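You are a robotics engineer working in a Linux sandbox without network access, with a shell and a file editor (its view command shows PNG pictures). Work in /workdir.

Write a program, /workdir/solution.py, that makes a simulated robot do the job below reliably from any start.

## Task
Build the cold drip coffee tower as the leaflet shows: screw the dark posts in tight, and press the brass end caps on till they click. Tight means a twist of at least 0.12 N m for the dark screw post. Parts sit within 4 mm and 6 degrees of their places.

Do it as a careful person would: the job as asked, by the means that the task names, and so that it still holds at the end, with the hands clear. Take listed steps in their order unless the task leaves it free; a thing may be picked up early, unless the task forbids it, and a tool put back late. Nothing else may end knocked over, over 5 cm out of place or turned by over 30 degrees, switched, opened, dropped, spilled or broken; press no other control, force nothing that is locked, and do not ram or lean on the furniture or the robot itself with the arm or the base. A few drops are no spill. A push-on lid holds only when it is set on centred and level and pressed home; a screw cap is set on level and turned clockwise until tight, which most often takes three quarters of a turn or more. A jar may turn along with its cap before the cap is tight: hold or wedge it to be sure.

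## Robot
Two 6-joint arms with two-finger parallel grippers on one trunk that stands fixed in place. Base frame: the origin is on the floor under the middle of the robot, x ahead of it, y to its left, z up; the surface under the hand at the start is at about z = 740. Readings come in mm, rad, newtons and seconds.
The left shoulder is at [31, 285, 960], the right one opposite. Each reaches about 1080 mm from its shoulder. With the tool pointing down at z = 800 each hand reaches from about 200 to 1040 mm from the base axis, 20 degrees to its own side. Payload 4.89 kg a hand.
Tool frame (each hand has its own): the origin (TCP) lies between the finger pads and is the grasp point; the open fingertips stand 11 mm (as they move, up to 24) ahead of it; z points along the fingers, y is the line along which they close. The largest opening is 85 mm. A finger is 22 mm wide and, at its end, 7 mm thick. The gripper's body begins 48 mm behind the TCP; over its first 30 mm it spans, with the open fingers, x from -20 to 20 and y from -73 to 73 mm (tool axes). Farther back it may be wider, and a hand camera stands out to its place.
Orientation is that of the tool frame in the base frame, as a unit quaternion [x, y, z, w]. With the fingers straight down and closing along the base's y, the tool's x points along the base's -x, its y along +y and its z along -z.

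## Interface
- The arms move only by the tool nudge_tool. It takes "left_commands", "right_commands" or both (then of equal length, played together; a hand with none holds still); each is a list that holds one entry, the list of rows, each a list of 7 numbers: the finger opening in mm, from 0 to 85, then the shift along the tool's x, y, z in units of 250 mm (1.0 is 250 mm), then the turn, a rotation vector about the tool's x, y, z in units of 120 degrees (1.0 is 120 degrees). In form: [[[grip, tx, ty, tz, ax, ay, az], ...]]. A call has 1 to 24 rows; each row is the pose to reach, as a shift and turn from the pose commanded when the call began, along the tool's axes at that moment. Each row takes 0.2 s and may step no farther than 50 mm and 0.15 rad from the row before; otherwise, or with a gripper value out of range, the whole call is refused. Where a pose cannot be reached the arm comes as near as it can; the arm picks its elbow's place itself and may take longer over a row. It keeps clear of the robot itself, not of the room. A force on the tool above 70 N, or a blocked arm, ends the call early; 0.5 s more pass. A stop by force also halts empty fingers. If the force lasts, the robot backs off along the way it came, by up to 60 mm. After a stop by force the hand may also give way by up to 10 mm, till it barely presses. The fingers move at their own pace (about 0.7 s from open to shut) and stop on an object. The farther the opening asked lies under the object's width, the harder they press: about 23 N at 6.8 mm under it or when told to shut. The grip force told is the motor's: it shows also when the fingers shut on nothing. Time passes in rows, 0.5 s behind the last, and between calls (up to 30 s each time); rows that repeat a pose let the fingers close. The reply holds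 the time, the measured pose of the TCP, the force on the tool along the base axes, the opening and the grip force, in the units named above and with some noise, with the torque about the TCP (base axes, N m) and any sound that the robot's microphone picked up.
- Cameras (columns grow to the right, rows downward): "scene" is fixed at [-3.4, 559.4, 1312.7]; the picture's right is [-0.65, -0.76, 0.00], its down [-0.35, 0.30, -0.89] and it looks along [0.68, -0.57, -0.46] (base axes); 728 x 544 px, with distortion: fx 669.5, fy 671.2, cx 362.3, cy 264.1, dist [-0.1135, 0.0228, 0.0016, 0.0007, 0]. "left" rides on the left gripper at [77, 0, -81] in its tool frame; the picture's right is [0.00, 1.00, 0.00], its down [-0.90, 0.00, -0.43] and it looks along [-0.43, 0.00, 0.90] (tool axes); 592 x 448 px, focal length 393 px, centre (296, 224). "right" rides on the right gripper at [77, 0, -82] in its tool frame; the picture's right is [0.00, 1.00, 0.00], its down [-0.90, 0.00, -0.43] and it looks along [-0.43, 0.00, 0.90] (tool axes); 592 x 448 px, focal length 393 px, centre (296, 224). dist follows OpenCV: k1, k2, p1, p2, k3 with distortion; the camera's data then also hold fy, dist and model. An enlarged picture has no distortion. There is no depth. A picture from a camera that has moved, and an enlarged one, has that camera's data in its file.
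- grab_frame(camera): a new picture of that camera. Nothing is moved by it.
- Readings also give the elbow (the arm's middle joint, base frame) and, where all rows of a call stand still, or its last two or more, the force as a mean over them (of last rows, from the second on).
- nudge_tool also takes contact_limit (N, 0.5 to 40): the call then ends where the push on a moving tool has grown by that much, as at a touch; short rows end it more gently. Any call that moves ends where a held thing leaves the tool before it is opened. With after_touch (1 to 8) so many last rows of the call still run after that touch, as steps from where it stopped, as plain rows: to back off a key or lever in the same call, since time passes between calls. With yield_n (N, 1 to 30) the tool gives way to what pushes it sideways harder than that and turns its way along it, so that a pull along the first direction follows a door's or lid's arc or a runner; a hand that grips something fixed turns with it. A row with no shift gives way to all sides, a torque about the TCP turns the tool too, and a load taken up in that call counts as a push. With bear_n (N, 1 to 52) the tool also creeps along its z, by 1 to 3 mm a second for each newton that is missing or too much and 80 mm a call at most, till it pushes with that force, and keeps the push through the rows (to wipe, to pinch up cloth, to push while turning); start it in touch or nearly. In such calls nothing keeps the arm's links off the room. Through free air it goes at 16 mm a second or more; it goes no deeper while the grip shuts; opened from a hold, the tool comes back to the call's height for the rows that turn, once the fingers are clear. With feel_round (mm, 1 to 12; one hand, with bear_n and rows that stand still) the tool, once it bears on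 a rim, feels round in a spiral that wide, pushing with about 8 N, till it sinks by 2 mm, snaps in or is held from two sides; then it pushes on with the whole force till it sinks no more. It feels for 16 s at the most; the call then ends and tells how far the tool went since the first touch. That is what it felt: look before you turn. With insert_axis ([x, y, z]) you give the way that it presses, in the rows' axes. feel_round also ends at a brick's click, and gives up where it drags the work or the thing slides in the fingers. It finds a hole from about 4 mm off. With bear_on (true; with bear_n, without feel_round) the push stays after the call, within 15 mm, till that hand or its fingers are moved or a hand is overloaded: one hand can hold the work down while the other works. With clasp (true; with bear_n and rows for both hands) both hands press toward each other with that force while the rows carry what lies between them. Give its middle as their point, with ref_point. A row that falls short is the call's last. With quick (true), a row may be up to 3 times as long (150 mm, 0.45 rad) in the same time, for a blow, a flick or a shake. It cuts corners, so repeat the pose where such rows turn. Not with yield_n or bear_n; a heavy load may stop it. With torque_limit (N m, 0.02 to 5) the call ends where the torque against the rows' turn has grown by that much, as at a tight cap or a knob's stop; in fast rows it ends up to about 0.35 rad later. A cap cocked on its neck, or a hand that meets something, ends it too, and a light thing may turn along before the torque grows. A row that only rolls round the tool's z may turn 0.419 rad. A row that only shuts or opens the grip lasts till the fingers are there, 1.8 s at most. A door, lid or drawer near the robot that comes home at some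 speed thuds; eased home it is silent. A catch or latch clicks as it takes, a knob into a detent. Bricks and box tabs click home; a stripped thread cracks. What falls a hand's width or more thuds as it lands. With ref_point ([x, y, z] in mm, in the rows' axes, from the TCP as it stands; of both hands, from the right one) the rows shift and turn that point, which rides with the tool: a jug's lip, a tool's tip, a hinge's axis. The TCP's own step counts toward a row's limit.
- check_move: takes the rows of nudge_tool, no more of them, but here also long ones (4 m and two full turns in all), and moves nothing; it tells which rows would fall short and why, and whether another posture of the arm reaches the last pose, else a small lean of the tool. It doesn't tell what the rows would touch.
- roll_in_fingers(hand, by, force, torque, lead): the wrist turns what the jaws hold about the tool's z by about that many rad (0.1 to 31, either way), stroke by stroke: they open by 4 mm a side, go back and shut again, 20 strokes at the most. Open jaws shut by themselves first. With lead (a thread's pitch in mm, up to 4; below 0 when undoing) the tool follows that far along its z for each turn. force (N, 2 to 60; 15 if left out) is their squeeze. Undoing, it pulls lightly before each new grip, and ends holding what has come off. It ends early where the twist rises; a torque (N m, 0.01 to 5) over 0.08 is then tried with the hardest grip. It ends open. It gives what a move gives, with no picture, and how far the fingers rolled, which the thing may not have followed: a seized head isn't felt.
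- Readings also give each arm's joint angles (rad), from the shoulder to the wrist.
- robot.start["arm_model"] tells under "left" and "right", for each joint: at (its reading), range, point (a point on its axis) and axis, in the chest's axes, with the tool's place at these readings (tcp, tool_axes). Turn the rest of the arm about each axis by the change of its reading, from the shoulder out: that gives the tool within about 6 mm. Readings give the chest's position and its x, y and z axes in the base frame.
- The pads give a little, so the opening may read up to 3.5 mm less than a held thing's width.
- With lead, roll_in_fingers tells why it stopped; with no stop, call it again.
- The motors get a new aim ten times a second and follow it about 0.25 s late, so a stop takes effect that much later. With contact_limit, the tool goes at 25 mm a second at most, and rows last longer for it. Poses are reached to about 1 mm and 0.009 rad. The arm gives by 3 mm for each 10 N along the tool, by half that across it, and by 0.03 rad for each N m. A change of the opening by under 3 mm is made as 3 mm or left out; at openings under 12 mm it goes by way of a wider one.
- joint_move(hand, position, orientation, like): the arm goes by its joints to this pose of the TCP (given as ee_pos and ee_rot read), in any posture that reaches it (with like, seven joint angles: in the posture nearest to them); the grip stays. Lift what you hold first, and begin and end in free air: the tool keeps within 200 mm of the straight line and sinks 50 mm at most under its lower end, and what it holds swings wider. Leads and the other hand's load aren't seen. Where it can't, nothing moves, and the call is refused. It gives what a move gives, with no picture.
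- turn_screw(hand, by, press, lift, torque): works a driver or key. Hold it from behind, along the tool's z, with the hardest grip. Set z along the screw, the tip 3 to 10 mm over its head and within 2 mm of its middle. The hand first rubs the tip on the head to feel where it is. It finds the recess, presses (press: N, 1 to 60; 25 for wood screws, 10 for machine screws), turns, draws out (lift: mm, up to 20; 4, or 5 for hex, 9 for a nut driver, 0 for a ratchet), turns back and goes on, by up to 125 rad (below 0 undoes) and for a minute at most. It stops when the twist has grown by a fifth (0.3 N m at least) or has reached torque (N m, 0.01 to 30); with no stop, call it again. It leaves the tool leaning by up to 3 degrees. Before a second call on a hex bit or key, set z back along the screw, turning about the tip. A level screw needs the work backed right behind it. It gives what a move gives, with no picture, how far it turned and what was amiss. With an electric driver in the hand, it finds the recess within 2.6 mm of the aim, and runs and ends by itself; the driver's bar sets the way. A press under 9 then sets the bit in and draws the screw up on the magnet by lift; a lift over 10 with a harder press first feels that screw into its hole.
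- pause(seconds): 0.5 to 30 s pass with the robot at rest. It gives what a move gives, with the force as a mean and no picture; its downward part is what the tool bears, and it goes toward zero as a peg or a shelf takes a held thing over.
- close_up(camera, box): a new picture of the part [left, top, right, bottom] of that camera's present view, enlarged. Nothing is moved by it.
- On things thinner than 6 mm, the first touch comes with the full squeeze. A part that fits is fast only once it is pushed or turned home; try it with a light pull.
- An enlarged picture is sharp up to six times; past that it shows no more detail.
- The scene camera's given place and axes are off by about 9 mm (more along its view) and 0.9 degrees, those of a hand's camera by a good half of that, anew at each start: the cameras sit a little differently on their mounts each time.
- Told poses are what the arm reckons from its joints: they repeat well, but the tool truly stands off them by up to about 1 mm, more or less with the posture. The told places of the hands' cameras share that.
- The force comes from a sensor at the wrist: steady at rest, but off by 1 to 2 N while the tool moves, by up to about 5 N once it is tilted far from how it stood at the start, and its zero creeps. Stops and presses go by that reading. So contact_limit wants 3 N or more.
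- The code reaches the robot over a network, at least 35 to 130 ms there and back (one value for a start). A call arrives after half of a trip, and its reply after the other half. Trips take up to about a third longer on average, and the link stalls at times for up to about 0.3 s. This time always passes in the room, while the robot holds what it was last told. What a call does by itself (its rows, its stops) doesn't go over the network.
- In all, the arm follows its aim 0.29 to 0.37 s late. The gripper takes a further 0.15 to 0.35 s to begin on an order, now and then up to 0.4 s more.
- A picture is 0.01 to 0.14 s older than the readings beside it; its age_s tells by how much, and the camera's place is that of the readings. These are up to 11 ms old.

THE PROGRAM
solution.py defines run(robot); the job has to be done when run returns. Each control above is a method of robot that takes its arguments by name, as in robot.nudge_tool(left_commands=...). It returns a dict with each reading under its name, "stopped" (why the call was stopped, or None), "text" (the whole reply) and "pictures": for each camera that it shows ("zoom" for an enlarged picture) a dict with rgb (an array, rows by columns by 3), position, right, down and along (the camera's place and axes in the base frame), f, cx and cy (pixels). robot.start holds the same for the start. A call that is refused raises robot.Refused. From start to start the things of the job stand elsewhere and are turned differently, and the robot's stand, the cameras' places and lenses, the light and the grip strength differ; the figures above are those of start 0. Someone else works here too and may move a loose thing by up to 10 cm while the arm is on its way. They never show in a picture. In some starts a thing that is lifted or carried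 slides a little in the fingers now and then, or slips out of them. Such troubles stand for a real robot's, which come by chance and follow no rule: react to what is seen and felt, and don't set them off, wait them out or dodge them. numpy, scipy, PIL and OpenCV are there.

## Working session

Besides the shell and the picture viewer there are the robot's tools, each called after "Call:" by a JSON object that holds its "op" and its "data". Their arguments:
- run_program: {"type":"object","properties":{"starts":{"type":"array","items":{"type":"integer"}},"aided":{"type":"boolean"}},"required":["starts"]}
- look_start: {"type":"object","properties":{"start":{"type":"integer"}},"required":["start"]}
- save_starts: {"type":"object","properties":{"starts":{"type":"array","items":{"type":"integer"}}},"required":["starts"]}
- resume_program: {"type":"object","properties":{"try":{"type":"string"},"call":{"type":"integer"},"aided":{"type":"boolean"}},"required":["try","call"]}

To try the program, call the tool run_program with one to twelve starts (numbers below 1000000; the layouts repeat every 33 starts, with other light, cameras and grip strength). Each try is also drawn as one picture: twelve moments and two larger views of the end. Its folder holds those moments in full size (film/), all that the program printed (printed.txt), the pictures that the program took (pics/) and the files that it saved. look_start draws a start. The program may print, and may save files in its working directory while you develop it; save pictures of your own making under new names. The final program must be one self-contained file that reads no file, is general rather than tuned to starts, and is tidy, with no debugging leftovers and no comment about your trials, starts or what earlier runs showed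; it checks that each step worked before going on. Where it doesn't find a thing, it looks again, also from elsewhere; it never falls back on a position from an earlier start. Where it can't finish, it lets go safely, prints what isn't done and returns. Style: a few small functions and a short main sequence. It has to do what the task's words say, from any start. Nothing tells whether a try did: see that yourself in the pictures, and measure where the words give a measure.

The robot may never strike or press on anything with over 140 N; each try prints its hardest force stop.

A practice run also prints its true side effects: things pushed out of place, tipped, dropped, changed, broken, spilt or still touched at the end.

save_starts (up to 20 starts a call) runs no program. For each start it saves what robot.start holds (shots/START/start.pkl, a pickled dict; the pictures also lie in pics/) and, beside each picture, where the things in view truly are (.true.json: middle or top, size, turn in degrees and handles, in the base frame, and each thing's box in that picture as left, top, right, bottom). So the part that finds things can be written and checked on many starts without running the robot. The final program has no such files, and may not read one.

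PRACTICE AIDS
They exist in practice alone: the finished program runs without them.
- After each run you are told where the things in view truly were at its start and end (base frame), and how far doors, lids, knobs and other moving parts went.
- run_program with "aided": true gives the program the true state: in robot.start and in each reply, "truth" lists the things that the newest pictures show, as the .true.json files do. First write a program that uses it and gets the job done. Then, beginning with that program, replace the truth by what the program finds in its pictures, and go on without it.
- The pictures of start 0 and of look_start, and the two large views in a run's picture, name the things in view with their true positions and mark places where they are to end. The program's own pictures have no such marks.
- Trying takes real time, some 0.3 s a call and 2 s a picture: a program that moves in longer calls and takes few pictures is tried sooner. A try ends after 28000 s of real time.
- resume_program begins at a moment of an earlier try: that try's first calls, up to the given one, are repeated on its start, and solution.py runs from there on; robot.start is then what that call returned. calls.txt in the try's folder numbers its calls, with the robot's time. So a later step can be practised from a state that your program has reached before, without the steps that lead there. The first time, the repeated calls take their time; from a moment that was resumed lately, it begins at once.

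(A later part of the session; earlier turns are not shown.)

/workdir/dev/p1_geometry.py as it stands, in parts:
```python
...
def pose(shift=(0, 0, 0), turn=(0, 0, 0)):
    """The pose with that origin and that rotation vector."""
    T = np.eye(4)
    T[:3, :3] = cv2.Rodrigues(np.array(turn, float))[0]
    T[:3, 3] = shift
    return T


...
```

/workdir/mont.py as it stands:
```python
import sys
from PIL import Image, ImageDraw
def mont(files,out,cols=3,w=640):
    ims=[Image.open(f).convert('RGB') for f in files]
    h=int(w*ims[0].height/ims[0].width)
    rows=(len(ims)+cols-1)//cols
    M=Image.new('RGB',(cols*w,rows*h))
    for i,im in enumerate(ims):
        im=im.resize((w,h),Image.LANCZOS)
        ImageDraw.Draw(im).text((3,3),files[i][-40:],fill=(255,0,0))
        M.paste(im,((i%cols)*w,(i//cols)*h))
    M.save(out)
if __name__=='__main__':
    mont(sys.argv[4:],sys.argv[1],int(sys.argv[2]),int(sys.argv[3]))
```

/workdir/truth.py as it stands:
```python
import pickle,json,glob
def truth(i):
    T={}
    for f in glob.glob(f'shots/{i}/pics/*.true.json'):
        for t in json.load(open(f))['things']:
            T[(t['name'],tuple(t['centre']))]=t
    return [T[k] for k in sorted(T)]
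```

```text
truly, at the start (base frame, mm): drip tower base middle [733.0, 43.0, 750.0], turned 26.0 degrees; pale long post middle [846.0, 363.0, 838.0], turned -102.0 degrees; pale long post middle [834.0, 309.0, 838.0], turned -102.0 degrees; pale long post middle [822.0, 254.0, 838.0], turned -102.0 degrees; pale long post middle [811.0, 199.0, 838.0], turned -102.0 degrees; tower plate middle [624.0, 274.0, 759.0], turned -99.0 degrees; tower plate middle [631.0, -199.0, 759.0], turned -92.0 degrees; coffee carafe middle [955.0, -102.0, 778.0], turned -92.0 degrees; glass funnel middle [849.0, -404.0, 783.0], turned 166.0 degrees; coffee basket middle [595.0, -445.0, 775.0], turned -160.0 degrees; drip screen middle [867.0, -321.0, 751.0], turned -151.0 degrees; water globe middle [809.0, -219.0, 811.0], turned -85.0 degrees; globe lid middle [658.0, -347.0, 757.0], turned -35.0 degrees; dark screw post middle [787.0, 376.0, 821.0], turned -102.0 degrees; brass end cap middle [623.0, 430.0, 752.0], turned -73.0 degrees; dark screw post middle [775.0, 321.0, 821.0], turned -102.0 degrees
truly, at the end (base frame, mm): drip tower base middle [733.0, 43.0, 750.0], turned 26.0 degrees; pale long post middle [846.0, 363.0, 838.0], turned -102.0 degrees; pale long post middle [834.0, 309.0, 838.0], turned -102.0 degrees; pale long post middle [822.0, 254.0, 838.0], turned -102.0 degrees; pale long post middle [811.0, 199.0, 838.0], turned -102.0 degrees; tower plate middle [624.0, 274.0, 759.0], turned -99.0 degrees; tower plate middle [631.0, -199.0, 759.0], turned -92.0 degrees; coffee carafe middle [955.0, -102.0, 778.0], turned -92.0 degrees; glass funnel middle [849.0, -404.0, 783.0], turned 166.0 degrees; coffee basket middle [595.0, -445.0, 775.0], turned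 -160.0 degrees; drip screen middle [867.0, -321.0, 751.0], turned -151.0 degrees; water globe middle [809.0, -219.0, 811.0], turned -85.0 degrees; globe lid middle [658.0, -347.0, 757.0], turned -35.0 degrees; dark screw post middle [787.0, 376.0, 821.0], turned -102.0 degrees; brass end cap middle [623.0, 430.0, 752.0], turned -73.0 degrees; dark screw post middle [775.0, 321.0, 821.0], turned -102.0 degrees
left go 5 rows 0.6s t 1.8 err [-0.9  0.  -0.2] [-0.11 -0.11  0.11] F [0.2, -0.3, 0.0] w 85.1 0.0 None
right go 7 rows 0.7s t 3.9 err [-0.2 -0.4 -0.3] [0.34 0.   0.  ] F [0.3, 1.1, 0.0] w 85.1 0.0 None
right go 4 rows 0.5s t 5.3 err [-0.6  0.1 -0.5] [0.   0.19 0.  ] F [0.0, -0.1, -0.7] w 85.1 0.1 None
right go 7 rows 0.6s t 7.5 err [-0.2  0.4  0.3] [-0.11  0.07  0.01] F [-0.2, -0.7, 0.0] w 85.1 0.0 None
right go 7 rows 0.9s t 9.6 err [-0.2  0.7  0.1] [-0.11  0.07  0.01] F [-0.2, 0.5, 0.0] w 85.1 0.0 None
right go 6 rows 0.6s t 11.5 err [-0.2 -0.1 -0.4] [0.   0.24 0.  ] F [-0.1, 0.3, 0.0] w 85.1 0.0 None
right go 7 rows 0.6s t 13.6 err [-0.6 -0.3  0.1] [0.   0.01 0.  ] F [0.2, 0.7, -0.4] w 85.1 0.0 None
right go 7 rows 0.7s t 15.7 err [-0.2 -0.3 -0.2] [0.   0.01 0.  ] F [0.4, 0.3, 0.2] w 85.1 0.1 None
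right go 12 rows 1.0s t 18.9 err [-0.1  0.1  0.3] [-0.06 -0.01 -0.08] F [-0.5, 0.4, 0.9] w 85.1 0.0 None
right go 23 rows 1.6s t 24.2 err [ 0.1 -0.2  0.6] [-0.02  0.09 -0.07] F [-0.1, 0.4, -0.6] w 85.1 0.1 None
right go 12 rows 0.9s t 27.3 err [ 0.1 -0.4 -0.3] [ 0.2  -0.18 -0.16] F [-0.1, 0.0, -0.1] w 85.1 0.1 None
right go 7 rows 0.7s t 29.4 err [-0.4  0.6 -0.1] [ 0.16 -0.08  0.08] F [0.9, 1.2, -0.4] w 85.1 0.1 None
right go 6 rows 0.7s t 31.3 err [ 0.5 -0.1 -0.3] [-0.   -0.11 -0.23] F [0.3, 0.7, 0.1] w 85.1 0.1 None
left go 4 rows 0.5s t 32.8 err [-0.   0.2 -0.8] [ 0.01 -0.16  0.11] F [-0.6, -0.2, -0.1] w 85.1 0.1 None
left go 7 rows 0.7s t 34.9 err [-0.3  0.3 -0.7] [ 0.01 -0.16  0.11] F [-0.1, -0.1, 0.0] w 85.1 0.0 None
left go 6 rows 0.7s t 36.8 err [-0.5 -0.1 -1. ] [-0.11  0.01  0.12] F [0.1, 0.0, -0.6] w 85.1 0.1 None
left go 7 rows 0.7s t 38.9 err [-0.3  0.1  0.1] [-0.23 -0.1   0.12] F [0.0, -0.9, -0.8] w 85.1 0.1 None
left go 12 rows 0.9s t 42.1 err [-0.5 -0.1 -0.1] [ 0.02  0.06 -0.25] F [-0.1, 0.1, 0.0] w 85.1 0.0 None
left go 23 rows 1.8s t 47.4 err [ 0.3 -0.3 -0.1] [-0.18 -0.07 -0.09] F [-0.4, -0.4, -0.8] w 85.1 0.0 None
left go 12 rows 1.0s t 50.6 err [-0.4 -0.2 -0.3] [-0.14  0.18 -0.09] F [-0.6, -1.3, -0.4] w 85.1 0.1 None
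left go 7 rows 0.7s t 52.9 err [ 0.2  0.1 -0.5] [-0.15 -0.06 -0.05] F [-0.2, 0.3, -0.1] w 85.1 0.1 None
left go 5 rows 0.6s t 54.6 err [-0.1  0.  -0.2] [-0.11  0.    0.23] F [-0.4, -0.8, -0.8] w 85.1 0.1 None

start 106: the program ran to its end; ended at 59 s after 40 calls; force stops 0; side effects: none; picture: runs/007_start106/film.png
truly, at the start (base frame, mm): drip tower base middle [658.0, -96.0, 750.0], turned -22.0 degrees; pale long post middle [849.0, 227.0, 838.0], turned -92.0 degrees; pale long post middle [847.0, 171.0, 838.0], turned -92.0 degrees; pale long post middle [845.0, 115.0, 838.0], turned -92.0 degrees; pale long post middle [842.0, 59.0, 838.0], turned -92.0 degrees; tower plate middle [631.0, 123.0, 759.0], turned -103.0 degrees; tower plate middle [668.0, -324.0, 759.0], turned -89.0 degrees; coffee carafe middle [653.0, -538.0, 778.0], turned -102.0 degrees; glass funnel middle [913.0, -288.0, 783.0], turned -2.0 degrees; coffee basket middle [760.0, -506.0, 775.0], turned -12.0 degrees; drip screen middle [755.0, -584.0, 751.0], turned -75.0 degrees; water globe middle [947.0, -115.0, 803.0], turned 95.0 degrees; globe lid middle [876.0, -485.0, 757.0], turned -170.0 degrees; dark screw post middle [789.0, 229.0, 821.0], turned -92.0 degrees; brass end cap middle [730.0, 305.0, 752.0], turned -98.0 degrees; dark screw post middle [787.0, 173.0, 821.0], turned -92.0 degrees
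truly, at the end (base frame, mm): drip tower base middle [658.0, -96.0, 750.0], turned -22.0 degrees; pale long post middle [849.0, 227.0, 838.0], turned -92.0 degrees; pale long post middle [847.0, 171.0, 838.0], turned -92.0 degrees; pale long post middle [845.0, 115.0, 838.0], turned -92.0 degrees; pale long post middle [842.0, 59.0, 838.0], turned -92.0 degrees; tower plate middle [631.0, 123.0, 759.0], turned -103.0 degrees; tower plate middle [668.0, -324.0, 759.0], turned -89.0 degrees; coffee carafe middle [653.0, -538.0, 778.0], turned -102.0 degrees; glass funnel middle [913.0, -288.0, 783.0], turned -2.0 degrees; coffee basket middle [760.0, -506.0, 775.0], turned -12.0 degrees; drip screen middle [755.0, -584.0, 751.0], turned -75.0 degrees; water globe middle [947.0, -115.0, 803.0], turned 95.0 degrees; globe lid middle [876.0, -485.0, 757.0], turned -170.0 degrees; dark screw post middle [789.0, 229.0, 821.0], turned -92.0 degrees; brass end cap middle [730.0, 305.0, 752.0], turned -98.0 degrees; dark screw post middle [787.0, 173.0, 821.0], turned -92.0 degrees
left go 6 rows 0.7s t 2.1 err [ 0.  -0.1 -0.1] [-0.11 -0.11  0.  ] F [0.6, -0.5, -0.2] w 85.1 0.0 None
right go 7 rows 0.7s t 4.3 err [-0.1  0.5  0.2] [ 0.   -0.34  0.  ] F [-0.3, -0.6, 0.8] w 85.1 0.0 None
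right go 4 rows 0.4s t 5.9 err [0.2 0.4 0. ] [-0.23  0.19  0.01] F [-1.6, 0.4, -0.5] w 85.1 0.0 None
right go 7 rows 0.6s t 8.2 err [-0.1  0.6 -0.1] [-0.34  0.07  0.02] F [-0.3, -0.9, 0.3] w 85.1 0.1 None
right go 7 rows 0.7s t 10.5 err [-0.1  0.4 -0.1] [-0.23  0.07  0.01] F [-0.3, -1.1, 0.3] w 85.1 0.0 None
right go 6 rows 0.6s t 12.6 err [ 0.   0.  -0.2] [0.   0.01 0.11] F [-0.6, -0.4, -0.3] w 85.1 0.1 None
right go 7 rows 0.6s t 14.9 err [0.3 0.1 0.2] [-0.    0.01 -0.  ] F [-0.5, -0.4, 0.1] w 85.1 0.0 None
right go 7 rows 0.7s t 17.2 err [0.2 0.5 0.5] [0.   0.01 0.11] F [-0.3, -0.2, -1.0] w 85.1 0.0 None
right go 12 rows 1.0s t 20.5 err [-0.3  0.2  0.4] [0.02 0.26 0.22] F [0.0, -0.8, 0.7] w 85.1 0.0 None
right go 23 rows 2.5s t 26.0 err [ 0.6 -0.  -0.2] [-0.01  0.08  0.01] F [-0.5, -1.6, -0.1] w 85.1 0.1 None
right go 12 rows 1.6s t 29.4 err [-0.1  0.5  0.5] [-0.22 -0.04  0.05] F [-1.3, 1.1, -0.8] w 85.1 0.0 None
right go 7 rows 2.3s t 31.7 err [-0.   0.1 -0.3] [ 0.01 -0.35 -0.07] F [1.3, -0.5, 0.2] w 85.1 0.1 None
right go 5 rows 0.8s t 33.6 err [ 0.1 -0.3  0.2] [-0.23 -0.23 -0.11] F [-0.6, -0.2, 0.2] w 85.1 0.1 None
left go 4 rows 0.8s t 35.2 err [-0.  -0.3  0. ] [ 0.11 -0.04 -0.01] F [0.4, 0.2, 0.3] w 85.1 0.1 None
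left go 7 rows 1.1s t 37.5 err [-0.6 -0.4 -0.2] [ 0.11 -0.04 -0.01] F [0.1, 0.3, 0.6] w 85.1 0.0 None
left go 6 rows 0.9s t 39.6 err [-0.2  0.  -0.1] [ 0.34  0.13 -0.01] F [0.6, -0.2, 0.0] w 85.1 0.1 None
left go 7 rows 0.8s t 42.0 err [-0.4  0.4  0.1] [-0.12 -0.1  -0.11] F [0.6, -0.5, 0.1] w 85.1 0.0 None
left go 12 rows 1.1s t 45.4 err [-0.2  0.3  0.1] [-0.06  0.32 -0.11] F [0.3, 0.4, -0.2] w 85.1 0.0 None
left go 23 rows 1.8s t 50.9 err [-0.2 -0.1 -0. ] [ 0.3  -0.07 -0.09] F [0.1, -0.9, -0.4] w 85.1 0.0 None
left go 12 rows 1.2s t 54.2 err [-0.4 -0.2  0.1] [0.02 0.18 0.11] F [0.2, 0.4, 1.5] w 85.1 0.1 None
left go 7 rows 0.8s t 56.5 err [-0.1 -0.2 -0.2] [-0.    0.   -0.18] F [1.1, 0.0, -0.6] w 85.1 0.1 None
left go 7 rows 0.9s t 58.8 err [-0.1  0.  -0.3] [-0.34  0.    0.  ] F [0.5, -0.8, -0.3] w 85.1 0.1 None

start 107: the program ran to its end; ended at 58 s after 40 calls; force stops 0; side effects: none; picture: runs/007_start107/film.png
truly, at the start (base frame, mm): drip tower base middle [788.0, 20.0, 750.0], turned -16.0 degrees; pale long post middle [882.0, 340.0, 838.0], turned -84.0 degrees; pale long post middle [888.0, 284.0, 838.0], turned -84.0 degrees; pale long post middle [893.0, 228.0, 838.0], turned -84.0 degrees; pale long post middle [899.0, 173.0, 838.0], turned -84.0 degrees; tower plate middle [635.0, 229.0, 759.0], turned -87.0 degrees; tower plate middle [628.0, -199.0, 759.0], turned -88.0 degrees; coffee carafe middle [905.0, -424.0, 778.0], turned -19.0 degrees; glass funnel middle [751.0, -184.0, 770.0], turned 101.0 degrees; coffee basket middle [787.0, -378.0, 775.0], turned 98.0 degrees; drip screen middle [943.0, -258.0, 751.0], turned -57.0 degrees; water globe middle [825.0, -267.0, 811.0], turned -90.0 degrees; globe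 lid middle [616.0, -452.0, 757.0], turned 171.0 degrees; dark screw post middle [822.0, 334.0, 821.0], turned -84.0 degrees; brass end cap middle [616.0, 387.0, 752.0], turned -114.0 degrees; dark screw post middle [828.0, 278.0, 821.0], turned -84.0 degrees
truly, at the end (base frame, mm): drip tower base middle [788.0, 20.0, 750.0], turned -16.0 degrees; pale long post middle [882.0, 340.0, 838.0], turned -84.0 degrees; pale long post middle [888.0, 284.0, 838.0], turned -84.0 degrees; pale long post middle [893.0, 228.0, 838.0], turned -84.0 degrees; pale long post middle [899.0, 173.0, 838.0], turned -84.0 degrees; tower plate middle [635.0, 229.0, 759.0], turned -87.0 degrees; tower plate middle [628.0, -199.0, 759.0], turned -88.0 degrees; coffee carafe middle [905.0, -424.0, 778.0], turned -19.0 degrees; glass funnel middle [751.0, -184.0, 770.0], turned 101.0 degrees; coffee basket middle [787.0, -378.0, 775.0], turned 98.0 degrees; drip screen middle [943.0, -258.0, 751.0], turned -57.0 degrees; water globe middle [825.0, -267.0, 811.0], turned -90.0 degrees; globe lid middle [616.0, -452.0, 757.0], turned 171.0 degrees; dark screw post middle [822.0, 334.0, 821.0], turned -84.0 degrees; brass end cap middle [616.0, 387.0, 752.0], turned -114.0 degrees; dark screw post middle [828.0, 278.0, 821.0], turned -84.0 degrees
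left go 5 rows 0.6s t 1.8 err [-0.7 -0.3 -0.2] [-0.23 -0.11 -0.11] F [0.1, 0.2, 0.4] w 85.3 0.0 None
right go 9 rows 0.7s t 4.3 err [ 0.3 -0.1 -0.2] [ 0.23 -0.11 -0.11] F [-0.1, 0.0, 0.0] w 85.3 0.1 None
right go 4 rows 0.5s t 5.9 err [ 0.5  0.1 -0.3] [ 0.11  0.07 -0.12] F [-0.4, 0.4, 0.0] w 85.3 0.1 None
right go 7 rows 1.0s t 8.2 err [0.3 0.  0. ] [-0.01  0.07 -0.11] F [0.1, -0.3, -1.1] w 85.3 0.2 None
right go 7 rows 0.9s t 10.4 err [ 0.3  0.2 -0.6] [-0.01  0.07 -0.11] F [-0.5, -0.3, 0.3] w 85.3 0.0 None
right go 6 rows 0.7s t 12.5 err [ 0.  -0.1 -0.5] [-0.    0.36 -0.11] F [-0.8, -0.4, -0.2] w 85.3 0.0 None
right go 7 rows 0.9s t 14.8 err [ 0.  -0.6 -0.3] [ 0.  -0.1  0. ] F [-0.6, 0.6, 0.2] w 85.3 0.0 None
right go 7 rows 0.7s t 17.0 err [ 0.1 -0.1 -0.4] [ 0.  -0.1  0. ] F [-0.4, 0.3, -0.5] w 85.3 0.1 None
right go 12 rows 1.0s t 20.3 err [-0.1  0.1 -0.3] [ 0.01 -0.08  0.01] F [0.5, 0.0, -1.0] w 85.3 0.0 None
right go 23 rows 1.6s t 25.8 err [ 0.5  0.1 -0.1] [ 0.06 -0.01  0.08] F [0.3, 0.2, 0.1] w 85.3 0.0 None
right go 12 rows 1.0s t 29.0 err [ 0.1  0.2 -0.4] [0.14 0.29 0.09] F [-0.9, 1.3, 0.3] w 85.3 0.0 None
right go 7 rows 0.7s t 31.3 err [ 1.  -0.2 -0.5] [ 0.17 -0.06 -0.06] F [1.6, 0.3, -1.5] w 85.3 0.0 None
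right go 6 rows 0.7s t 33.4 err [ 0.3 -0.5 -0.4] [ 0.23 -0.34 -0.  ] F [-0.5, 0.3, -0.1] w 85.3 0.1 None
left go 4 rows 0.5s t 34.9 err [ 0.2 -0.3 -0.2] [-0.01  0.07 -0.11] F [-0.3, 0.1, -0.2] w 85.3 0.1 None
left go 7 rows 0.6s t 37.2 err [-0.1 -0.2 -0.4] [0.   0.07 0.  ] F [-0.2, 0.4, -0.2] w 85.3 0.1 None
left go 6 rows 0.6s t 39.2 err [ 0.1 -0.1  0.2] [-0.    0.01 -0.11] F [-0.4, -0.3, 0.1] w 85.3 0.0 None
left go 7 rows 0.7s t 41.5 err [0.2 0.5 0.2] [-0.    0.01 -0.11] F [0.0, -0.5, -0.4] w 85.3 0.0 None
left go 12 rows 1.1s t 44.7 err [-0.6  0.2 -0.2] [ 0.02 -0.25 -0.06] F [0.2, -0.2, 0.1] w 85.3 0.0 None
left go 23 rows 1.8s t 50.3 err [ 0.4  0.2 -0. ] [-0.1  -0.01  0.08] F [-0.4, -0.1, 0.4] w 85.3 0.0 None
left go 12 rows 1.1s t 53.5 err [-0.5  0.1 -0.1] [-0.2   0.07  0.16] F [-0.3, -0.2, -0.1] w 85.3 0.0 None
left go 7 rows 0.7s t 55.8 err [0.1 0.1 0.3] [-0.16 -0.19 -0.29] F [0.2, -0.2, -0.2] w 85.3 0.0 None
left go 5 rows 0.6s t 57.7 err [-0.4 -0.3  0. ] [-0.11 -0.11  0.11] F [0.5, 0.1, 0.1] w 85.3 0.0 None

start 108: the program ran to its end; ended at 59 s after 40 calls; force stops 0; side effects: none; picture: runs/007_start108/film.png
truly, at the start (base frame, mm): drip tower base middle [907.0, 61.0, 750.0], turned 13.0 degrees; pale long post middle [865.0, 365.0, 838.0], turned -105.0 degrees; pale long post middle [850.0, 312.0, 838.0], turned -105.0 degrees; pale long post middle [835.0, 258.0, 838.0], turned -105.0 degrees; pale long post middle [820.0, 204.0, 838.0], turned -105.0 degrees; tower plate middle [590.0, 230.0, 759.0], turned -83.0 degrees; tower plate middle [592.0, -125.0, 759.0], turned -102.0 degrees; coffee carafe middle [815.0, -451.0, 778.0], turned 67.0 degrees; glass funnel middle [736.0, 15.0, 783.0], turned -78.0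 degrees; coffee basket middle [654.0, -298.0, 775.0], turned -13.0 degrees; drip screen middle [794.0, -331.0, 751.0], turned 147.0 degrees; water globe middle [897.0, -242.0, 803.0], turned 84.0 degrees; globe lid middle [582.0, -465.0, 757.0], turned -162.0 degrees; dark screw post middle [807.0, 381.0, 821.0], turned -105.0 degrees; brass end cap middle [602.0, 408.0, 752.0], turned -89.0 degrees; dark screw post middle [792.0, 327.0, 821.0], turned -105.0 degrees
truly, at the end (base frame, mm): drip tower base middle [907.0, 61.0, 750.0], turned 13.0 degrees; pale long post middle [865.0, 365.0, 838.0], turned -105.0 degrees; pale long post middle [850.0, 312.0, 838.0], turned -105.0 degrees; pale long post middle [835.0, 258.0, 838.0], turned -105.0 degrees; pale long post middle [820.0, 204.0, 838.0], turned -105.0 degrees; tower plate middle [590.0, 230.0, 759.0], turned -83.0 degrees; tower plate middle [592.0, -125.0, 759.0], turned -102.0 degrees; coffee carafe middle [815.0, -451.0, 778.0], turned 67.0 degrees; glass funnel middle [736.0, 15.0, 783.0], turned -78.0 degrees; coffee basket middle [654.0, -298.0, 775.0], turned -13.0 degrees; drip screen middle [794.0, -331.0, 751.0], turned 147.0 degrees; water globe middle [897.0, -242.0, 803.0], turned 84.0 degrees; globe lid middle [582.0, -465.0, 757.0], turned -162.0 degrees; dark screw post middle [807.0, 381.0, 821.0], turned -105.0 degrees; brass end cap middle [602.0, 408.0, 752.0], turned -89.0 degrees; dark screw post middle [792.0, 327.0, 821.0], turned -105.0 degrees
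left go 6 rows 1.0s t 2.0 err [-0.1 -0.1 -0.4] [ 0.11 -0.23  0.23] F [0.4, -0.1, -0.2] w 85.2 0.1 None
right go 8 rows 1.1s t 4.4 err [-0.3  1.  -0.2] [ 0.11 -0.11  0.  ] F [0.0, 0.0, -0.2] w 85.2 0.1 None
right go 4 rows 0.6s t 6.0 err [-0.1  0.2 -0.6] [ 0.11 -0.04 -0.01] F [-0.2, 0.2, 0.0] w 85.2 0.0 None
right go 7 rows 0.9s t 8.2 err [-0.2  0.4  0.2] [ 0.   -0.16  0.  ] F [0.0, -0.7, 0.7] w 85.2 0.1 None
right go 7 rows 0.7s t 10.5 err [-0.2  0.5  0.1] [ 0.   -0.16  0.  ] F [0.5, -0.5, 0.5] w 85.2 0.0 None
right go 6 rows 0.7s t 12.6 err [ 0.1  0.1 -0. ] [ 0.11  0.13 -0.  ] F [-0.3, -0.1, 0.5] w 85.2 0.1 None
right go 7 rows 0.7s t 14.9 err [-0.1 -0.   0.2] [ 0.23  0.13 -0.01] F [0.5, 0.4, 0.1] w 85.2 0.0 None
right go 7 rows 0.6s t 17.1 err [-0.2 -0.3  0.5] [ 0.23  0.13 -0.01] F [0.4, 0.8, 0.0] w 85.2 0.0 None
right go 12 rows 1.0s t 20.4 err [-0.3  0.4 -0.2] [-0.06 -0.18 -0.23] F [0.6, -0.2, 0.5] w 85.2 0.1 None
right go 23 rows 1.5s t 25.9 err [ 0.3  0.5 -0.3] [-0.18  0.07  0.09] F [0.3, -1.2, -1.0] w 85.2 0.1 None
right go 12 rows 0.9s t 29.2 err [0.2 0.2 0.5] [ 0.31 -0.04 -0.19] F [0.8, 0.8, 1.4] w 85.2 0.1 None
right go 7 rows 0.8s t 31.6 err [ 0.1  0.6 -0. ] [-0.16 -0.15 -0.11] F [0.3, -0.4, -1.1] w 85.2 0.1 None
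right go 7 rows 0.7s t 33.9 err [-0.4  0.8  0.1] [-0.11  0.   -0.  ] F [0.6, 0.0, -0.3] w 85.2 0.0 None
left go 4 rows 0.5s t 35.4 err [-0.6 -0.1 -0.4] [ 0.01 -0.04  0.23] F [-0.2, 0.1, -0.1] w 85.2 0.1 None
left go 7 rows 0.7s t 37.7 err [-0.6 -0.2 -0.1] [ 0.01 -0.04  0.23] F [0.3, 0.6, -0.2] w 85.2 0.0 None
left go 6 rows 0.6s t 39.9 err [-0.2 -0.2  0.4] [-0.12  0.24 -0.11] F [-0.3, 0.1, 0.1] w 85.2 0.0 None
left go 7 rows 0.7s t 42.2 err [-0.2  0.2  0.2] [-0.   -0.1  -0.11] F [0.3, -0.4, -0.2] w 85.2 0.0 None
left go 12 rows 1.1s t 45.5 err [-0.1  0.1  0.3] [ 0.1   0.15 -0.09] F [0.8, 0.6, -0.6] w 85.2 0.1 None
left go 23 rows 1.6s t 51.0 err [0.  0.7 0.2] [-0.1   0.15  0.09] F [-0.2, -0.2, -0.3] w 85.2 0.0 None
left go 12 rows 0.9s t 54.3 err [-0.4 -0.3 -0.3] [-0.14 -0.04 -0.09] F [-0.5, 1.2, 0.9] w 85.2 0.0 None
left go 7 rows 0.8s t 56.6 err [-0.3 -0.1 -0.4] [-0.01  0.02 -0.04] F [1.1, -0.3, -0.8] w 85.2 0.1 None
left go 5 rows 0.6s t 58.5 err [-0.3  0.2 -0.6] [-0.23 -0.11 -0.23] F [0.3, -0.2, -0.1] w 85.2 0.1 None

start 109: the program ran to its end; ended at 57 s after 40 calls; force stops 0; side effects: none; picture: runs/007_start109/film.png
truly, at the start (base frame, mm): drip tower base middle [836.0, -77.0, 750.0], turned 13.0 degrees; pale long post middle [885.0, 250.0, 838.0], turned -73.0 degrees; pale long post middle [901.0, 196.0, 838.0], turned -73.0 degrees; pale long post middle [917.0, 143.0, 838.0], turned -73.0 degrees; pale long post middle [934.0, 89.0, 838.0], turned -73.0 degrees; tower plate middle [632.0, 124.0, 759.0], turned -87.0 degrees; tower plate middle [618.0, -311.0, 759.0], turned -85.0 degrees; coffee carafe middle [937.0, -546.0, 778.0], turned -95.0 degrees; glass funnel middle [875.0, -186.0, 770.0], turned 99.0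 degrees; coffee basket middle [612.0, -476.0, 775.0], turned -104.0 degrees; drip screen middle [853.0, -549.0, 751.0], turned -75.0 degrees; water globe middle [604.0, -93.0, 803.0], turned -74.0 degrees; globe lid middle [718.0, -523.0, 757.0], turned -120.0 degrees; dark screw post middle [827.0, 232.0, 821.0], turned -73.0 degrees; brass end cap middle [600.0, 274.0, 752.0], turned -66.0 degrees; dark screw post middle [844.0, 179.0, 821.0], turned -73.0 degrees
truly, at the end (base frame, mm): drip tower base middle [836.0, -77.0, 750.0], turned 13.0 degrees; pale long post middle [885.0, 250.0, 838.0], turned -73.0 degrees; pale long post middle [901.0, 196.0, 838.0], turned -73.0 degrees; pale long post middle [917.0, 143.0, 838.0], turned -73.0 degrees; pale long post middle [934.0, 89.0, 838.0], turned -73.0 degrees; tower plate middle [632.0, 124.0, 759.0], turned -87.0 degrees; tower plate middle [618.0, -311.0, 759.0], turned -85.0 degrees; coffee carafe middle [937.0, -546.0, 778.0], turned -95.0 degrees; glass funnel middle [875.0, -186.0, 770.0], turned 99.0 degrees; coffee basket middle [612.0, -476.0, 775.0], turned -104.0 degrees; drip screen middle [853.0, -549.0, 751.0], turned -75.0 degrees; water globe middle [604.0, -93.0, 803.0], turned -74.0 degrees; globe lid middle [718.0, -523.0, 757.0], turned -120.0 degrees; dark screw post middle [827.0, 232.0, 821.0], turned -73.0 degrees; brass end cap middle [600.0, 274.0, 752.0], turned -66.0 degrees; dark screw post middle [844.0, 179.0, 821.0], turned -73.0 degrees
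left go 6 rows 0.6s t 1.9 err [ 0.  -0.7  0. ] [-0.11 -0.23 -0.11] F [0.3, -0.5, 0.2] w 85.0 0.0 None
right go 6 rows 0.5s t 3.9 err [-0.5  0.2 -0.2] [ 0.23 -0.23  0.  ] F [-0.6, 0.1, -0.4] w 85.0 0.0 None
right go 4 rows 0.4s t 5.4 err [ 0.1  0.  -0.1] [-0.11  0.19  0.01] F [-1.2, -0.1, -0.7] w 85.0 0.1 None
right go 7 rows 0.6s t 7.7 err [-0.7 -0.2  0.6] [-0.23  0.07  0.01] F [-0.8, -0.1, -0.4] w 85.0 0.0 None
right go 7 rows 0.6s t 9.9 err [-0.2  0.   0.1] [-0.23  0.07  0.01] F [-1.1, -0.6, -0.5] w 85.0 0.0 None
right go 6 rows 0.8s t 12.0 err [ 0.   0.1 -0.2] [-0.23  0.36  0.01] F [-0.1, 0.2, -0.2] w 85.0 0.1 None
right go 7 rows 0.6s t 14.2 err [-0.2 -0.3 -0. ] [-0.11  0.24  0.  ] F [-0.7, 0.3, 0.0] w 85.0 0.1 None
right go 7 rows 0.7s t 16.6 err [-0.2  0.1  0.1] [-0.11  0.24  0.  ] F [-0.2, 0.4, -0.6] w 85.0 0.0 None
right go 12 rows 1.0s t 19.9 err [-0.7 -0.1 -0.2] [ 0.02 -0.07  0.09] F [-0.4, 0.3, -0.5] w 85.0 0.0 None
right go 23 rows 2.2s t 25.3 err [-0.3  0.4  0.4] [ 0.06  0.33 -0.05] F [-0.4, -0.4, -0.2] w 85.0 0.1 None
right go 12 rows 1.5s t 28.5 err [-0.5  0.3  0.8] [-0.02 -0.04 -0.11] F [-1.2, -0.7, -0.9] w 85.0 0.1 None
right go 7 rows 0.7s t 30.8 err [0.1 0.  0.1] [-0.05 -0.12 -0.09] F [0.8, -0.4, 0.6] w 85.0 0.0 None
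right go 5 rows 0.9s t 32.6 err [0.  0.5 0.6] [-0.   -0.11 -0.23] F [0.1, 0.3, -0.6] w 85.0 0.1 None
left go 4 rows 1.0s t 34.1 err [-0.1 -0.6 -0.2] [ 0.11 -0.04 -0.01] F [0.2, 0.5, -0.9] w 85.0 0.0 None
left go 7 rows 0.6s t 36.4 err [ 0.2 -0.7  0. ] [-0.   -0.04  0.  ] F [-0.2, 0.6, -0.5] w 85.0 0.1 None
left go 6 rows 1.0s t 38.4 err [ 0.1  0.6 -0.5] [ 0.    0.36 -0.  ] F [0.4, -0.3, 0.2] w 85.0 0.1 None
left go 7 rows 0.9s t 40.6 err [-0.4  0.1 -0. ] [ 0.    0.36 -0.  ] F [1.0, -0.2, 0.3] w 85.0 0.1 None
left go 12 rows 1.5s t 43.9 err [-0.1  0.1  0.2] [0.18 0.25 0.06] F [0.1, 0.5, -0.3] w 85.0 0.1 None
left go 23 rows 1.9s t 49.4 err [0.6 0.3 0.1] [-0.1   0.34 -0.21] F [0.7, -0.3, 0.3] w 85.0 0.0 None
left go 12 rows 1.1s t 52.6 err [ 0.5 -1.   0.1] [ 0.11  0.29 -0.02] F [-0.8, 1.1, -0.3] w 85.0 0.0 None
left go 7 rows 0.9s t 55.0 err [ 0.1 -0.4  0.2] [-0.12 -0.32  0.06] F [1.3, -1.4, -0.6] w 85.0 0.2 None
left go 7 rows 0.8s t 57.2 err [-0.5 -0.8  0.1] [-0.23 -0.11 -0.23] F [0.9, 0.2, -0.5] w 85.0 0.0 None

start 110: the program ran to its end; ended at 58 s after 40 calls; force stops 0; side effects: none; picture: runs/007_start110/film.png
truly, at the start (base frame, mm): drip tower base middle [884.0, 10.0, 750.0], turned -177.0 degrees; pale long post middle [952.0, 411.0, 838.0], turned -99.0 degrees; pale long post middle [943.0, 356.0, 838.0], turned -99.0 degrees; pale long post middle [935.0, 301.0, 838.0], turned -99.0 degrees; pale long post middle [926.0, 245.0, 838.0], turned -99.0 degrees; tower plate middle [696.0, 243.0, 759.0], turned -96.0 degrees; tower plate middle [689.0, -188.0, 759.0], turned -100.0 degrees; coffee carafe middle [837.0, -348.0, 778.0], turned -96.0 degrees; glass funnel middle [839.0, 113.0, 783.0], turned 139.0 degrees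; coffee basket middle [955.0, -424.0, 775.0], turned -67.0 degrees; drip screen middle [976.0, -118.0, 751.0], turned 14.0 degrees; water globe middle [867.0, -237.0, 811.0], turned -84.0 degrees; globe lid middle [730.0, -366.0, 757.0], turned -48.0 degrees; dark screw post middle [893.0, 421.0, 821.0], turned -99.0 degrees; brass end cap middle [695.0, 451.0, 752.0], turned -58.0 degrees; dark screw post middle [884.0, 365.0, 821.0], turned -99.0 degrees
truly, at the end (base frame, mm): drip tower base middle [884.0, 10.0, 750.0], turned -177.0 degrees; pale long post middle [952.0, 411.0, 838.0], turned -99.0 degrees; pale long post middle [943.0, 356.0, 838.0], turned -99.0 degrees; pale long post middle [935.0, 301.0, 838.0], turned -99.0 degrees; pale long post middle [926.0, 245.0, 838.0], turned -99.0 degrees; tower plate middle [696.0, 243.0, 759.0], turned -96.0 degrees; tower plate middle [689.0, -188.0, 759.0], turned -100.0 degrees; coffee carafe middle [837.0, -348.0, 778.0], turned -96.0 degrees; glass funnel middle [839.0, 113.0, 783.0], turned 139.0 degrees; coffee basket middle [955.0, -424.0, 775.0], turned -67.0 degrees; drip screen middle [976.0, -118.0, 751.0], turned 14.0 degrees; water globe middle [867.0, -237.0, 811.0], turned -84.0 degrees; globe lid middle [730.0, -366.0, 757.0], turned -48.0 degrees; dark screw post middle [893.0, 421.0, 821.0], turned -99.0 degrees; brass end cap middle [695.0, 451.0, 752.0], turned -58.0 degrees; dark screw post middle [884.0, 365.0, 821.0], turned -99.0 degrees
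left go 2 rows 0.5s t 1.1 err [0.  0.  0.1] [-0.   -0.   -0.11] F [1.0, -0.3, -0.3] w 85.3 0.0 None
right go 10 rows 1.0s t 4.0 err [ 0.  -0.6 -0.4] [ 0.11 -0.   -0.11] F [-0.2, 0.2, 0.3] w 85.3 0.0 None
right go 4 rows 0.5s t 5.6 err [ 0.6  0.2 -0.7] [ 0.11 -0.27 -0.12] F [0.1, 0.7, 0.2] w 85.3 0.0 None
right go 7 rows 0.7s t 7.9 err [0.6 0.8 0.3] [ 0.11  0.07 -0.12] F [0.5, 0.0, 0.3] w 85.3 0.1 None
right go 7 rows 0.8s t 10.1 err [-0.2  0.9  0.3] [ 0.11  0.07 -0.12] F [0.3, 0.7, 0.1] w 85.3 0.1 None
right go 6 rows 0.6s t 12.2 err [0.1 0.1 0.1] [ 0.11  0.01 -0.12] F [-1.1, 0.4, 0.0] w 85.3 0.0 None
right go 7 rows 0.7s t 14.7 err [-0.3  0.1  0.2] [ 0.11  0.01 -0.12] F [-0.9, -0.4, -0.9] w 85.3 0.2 None
right go 7 rows 0.7s t 16.9 err [0.5 0.6 0.6] [ 0.11  0.01 -0.12] F [-0.8, 0.5, -0.4] w 85.3 0.0 None
right go 12 rows 1.0s t 20.2 err [-0.2  0.4  0.2] [-0.07  0.    0.  ] F [-1.0, 0.1, 0.2] w 85.3 0.0 None
right go 23 rows 1.5s t 25.7 err [0.5 0.2 0.4] [-0.02  0.25 -0.06] F [-0.4, -0.3, -0.7] w 85.3 0.1 None
right go 12 rows 1.0s t 29.0 err [0.2 0.2 0.3] [ 0.22 -0.29 -0.05] F [0.4, 1.0, -0.4] w 85.3 0.0 None
right go 7 rows 0.7s t 31.2 err [ 0.4 -0.1 -0.4] [ 0.06 -0.09 -0.08] F [-0.3, -0.6, 0.1] w 85.3 0.1 None
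right go 6 rows 0.6s t 33.3 err [0.4 0.1 0.2] [ 0.11 -0.34 -0.11] F [0.1, 0.0, 0.4] w 85.3 0.1 None
left go 4 rows 0.5s t 34.9 err [-0.3  0.1 -0.2] [-0.01 -0.04 -0.11] F [-0.7, -0.2, 0.4] w 85.3 0.0 None
left go 7 rows 0.7s t 37.1 err [-0.5 -0.4 -0.5] [-0.   -0.04 -0.  ] F [0.4, 0.6, 0.2] w 85.3 0.0 None
left go 6 rows 0.6s t 39.2 err [ 0.4  0.6 -0.8] [ 0.  -0.1  0. ] F [0.7, -0.1, 0.6] w 85.3 0.0 None
left go 7 rows 0.6s t 41.5 err [-0.4  0.2  0.2] [-0.11 -0.22  0.  ] F [0.0, -0.3, -0.1] w 85.3 0.1 None
left go 12 rows 1.0s t 44.8 err [ 0.2  0.9 -0. ] [ 0.02 -0.09 -0.07] F [0.1, 0.2, 0.4] w 85.3 0.2 None
left go 23 rows 1.6s t 50.2 err [-0.2  0.5 -0. ] [ 0.31  0.11 -0.32] F [0.8, -0.5, 0.5] w 85.3 0.0 None
left go 12 rows 1.0s t 53.5 err [-0.4  0.3  0.5] [-0.11 -0.04  0.02] F [0.7, -0.3, 0.8] w 85.3 0.1 None
left go 7 rows 0.7s t 55.8 err [-0.1 -0.3 -0.1] [-0.19 -0.19 -0.07] F [0.2, 0.2, 0.1] w 85.3 0.1 None
left go 5 rows 0.7s t 57.7 err [-0.7 -0.2 -0.1] [-0.23 -0.34  0.  ] F [0.2, -1.1, -0.6] w 85.3 0.0 None

start 111: the program ran to its end; ended at 56 s after 40 calls; force stops 0; side effects: none; picture: runs/007_start111/film.png
truly, at the start (base frame, mm): drip tower base middle [655.0, -73.0, 750.0], turned -174.0 degrees; pale long post middle [895.0, 255.0, 838.0], turned -76.0 degrees; pale long post middle [908.0, 201.0, 838.0], turned -76.0 degrees; pale long post middle [922.0, 146.0, 838.0], turned -76.0 degrees; pale long post middle [935.0, 92.0, 838.0], turned -76.0 degrees; tower plate middle [637.0, 180.0, 759.0], turned -90.0 degrees; tower plate middle [619.0, -297.0, 759.0], turned -84.0 degrees; coffee carafe middle [911.0, -236.0, 778.0], turned -14.0 degrees; glass funnel middle [824.0, -72.0, 783.0], turned 135.0 degrees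; coffee basket middle [876.0, -397.0, 775.0], turned -141.0 degrees; drip screen middle [889.0, -319.0, 751.0], turned -17.0 degrees; water globe middle [775.0, -325.0, 811.0], turned -92.0 degrees; globe lid middle [708.0, -471.0, 757.0], turned 40.0 degrees; dark screw post middle [837.0, 241.0, 821.0], turned -76.0 degrees; brass end cap middle [610.0, 334.0, 752.0], turned -56.0 degrees; dark screw post middle [850.0, 186.0, 821.0], turned -76.0 degrees
truly, at the end (base frame, mm): drip tower base middle [655.0, -73.0, 750.0], turned -174.0 degrees; pale long post middle [895.0, 255.0, 838.0], turned -76.0 degrees; pale long post middle [908.0, 201.0, 838.0], turned -76.0 degrees; pale long post middle [922.0, 146.0, 838.0], turned -76.0 degrees; pale long post middle [935.0, 92.0, 838.0], turned -76.0 degrees; tower plate middle [637.0, 180.0, 759.0], turned -90.0 degrees; tower plate middle [619.0, -297.0, 759.0], turned -84.0 degrees; coffee carafe middle [911.0, -236.0, 778.0], turned -14.0 degrees; glass funnel middle [824.0, -72.0, 783.0], turned 135.0 degrees; coffee basket middle [876.0, -397.0, 775.0], turned -141.0 degrees; drip screen middle [889.0, -319.0, 751.0], turned -17.0 degrees; water globe middle [775.0, -325.0, 811.0], turned -92.0 degrees; globe lid middle [708.0, -471.0, 757.0], turned 40.0 degrees; dark screw post middle [837.0, 241.0, 821.0], turned -76.0 degrees; brass end cap middle [610.0, 334.0, 752.0], turned -56.0 degrees; dark screw post middle [850.0, 186.0, 821.0], turned -76.0 degrees
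left go 5 rows 0.5s t 1.7 err [-0.2 -0.7 -0.7] [-0.23 -0.23  0.  ] F [0.0, -1.1, 0.2] w 85.3 0.1 None
right go 6 rows 0.6s t 3.7 err [-0.4  0.  -0.5] [ 0.11 -0.23  0.  ] F [-0.1, 0.2, 0.3] w 85.3 0.1 None
right go 4 rows 0.4s t 5.2 err [ 0.1  0.1 -0.4] [-0.11  0.07  0.01] F [-0.6, 0.5, 0.2] w 85.3 0.2 None
right go 7 rows 0.6s t 7.4 err [-0.   0.4 -0.4] [-0.23  0.07  0.01] F [-0.1, 0.1, 0.3] w 85.3 0.0 None
right go 7 rows 0.6s t 9.6 err [0.3 0.3 0.1] [-0.23  0.07  0.01] F [-0.1, -0.3, 0.2] w 85.3 0.0 None
right go 6 rows 0.6s t 11.6 err [ 0.3 -0.1 -0.4] [0.   0.13 0.  ] F [0.0, 0.2, 0.8] w 85.3 0.0 None
right go 7 rows 0.6s t 13.8 err [-0.3 -0.5 -0.3] [0.   0.13 0.  ] F [0.1, 0.2, -0.1] w 85.3 0.0 None
right go 7 rows 0.8s t 15.9 err [ 0.2 -0.1 -0.1] [0.   0.13 0.  ] F [-0.6, 0.6, -0.1] w 85.3 0.1 None
right go 12 rows 1.0s t 19.1 err [ 0.1 -0.3 -0.5] [-0.06  0.01  0.08] F [-0.3, 0.5, -0.1] w 85.3 0.1 None
right go 23 rows 2.5s t 24.6 err [ 0.2 -0.3 -0.5] [-0.1   0.33 -0.05] F [0.1, -0.7, 0.0] w 85.3 0.0 None
right go 12 rows 1.1s t 27.7 err [ 0.5 -0.1 -0.4] [ 0.    0.07 -0.  ] F [-0.8, 0.1, 0.5] w 85.3 0.1 None
right go 7 rows 0.7s t 29.9 err [-0.   0.3 -0.1] [0.11 0.03 0.19] F [0.6, -0.5, -0.3] w 85.3 0.1 None
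right go 5 rows 1.0s t 31.7 err [-0.3 -0.4 -0.3] [-0.   -0.11 -0.  ] F [-0.5, 0.3, -0.4] w 85.3 0.0 None
left go 4 rows 0.5s t 33.2 err [-0.1 -0.1 -0.3] [-0.11  0.07  0.01] F [-0.9, -0.4, -0.5] w 85.3 0.0 None
left go 7 rows 0.7s t 35.4 err [-0.4  0.1 -0.5] [-0.11  0.07  0.01] F [-0.4, -0.5, 0.0] w 85.3 0.1 None
left go 6 rows 0.9s t 37.4 err [0.1 0.4 0.1] [ 0.11  0.24 -0.  ] F [-0.1, -0.6, -0.4] w 85.3 0.1 None
left go 7 rows 1.2s t 39.6 err [ 0.2  0.2 -0.2] [-0.11 -0.1   0.  ] F [-0.4, -0.5, -0.2] w 85.3 0.0 None
left go 12 rows 1.3s t 42.8 err [ 0.6  0.1 -0. ] [-0.06  0.01  0.08] F [-0.2, 0.0, -1.3] w 85.3 0.0 None
left go 23 rows 2.0s t 48.2 err [-0.1  0.3 -0.1] [-0.1   0.17 -0.07] F [-0.2, -0.5, 0.9] w 85.3 0.0 None
left go 12 rows 1.4s t 51.4 err [ 0.1 -0.1 -0.1] [0.14 0.18 0.09] F [0.0, -1.2, -0.6] w 85.3 0.2 None
left go 7 rows 0.7s t 53.6 err [-0.5 -0.1 -0.7] [-0.15 -0.43  0.06] F [-1.0, 0.3, -2.0] w 85.3 0.1 None
left go 6 rows 0.7s t 55.6 err [-0.3 -0.6 -0.1] [-0.11 -0.11 -0.11] F [-0.2, -0.4, -0.3] w 85.3 0.2 None
```

```bash
cd /workdir
P=runs/007_start107/pics; python3 mont.py /tmp/a.png 4 480 $(ls $P/*_right.png $P/*_left.png | grep -v 000_)  $(ls $P/*zoom.png | head -2)
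```

```text
(no output)
```

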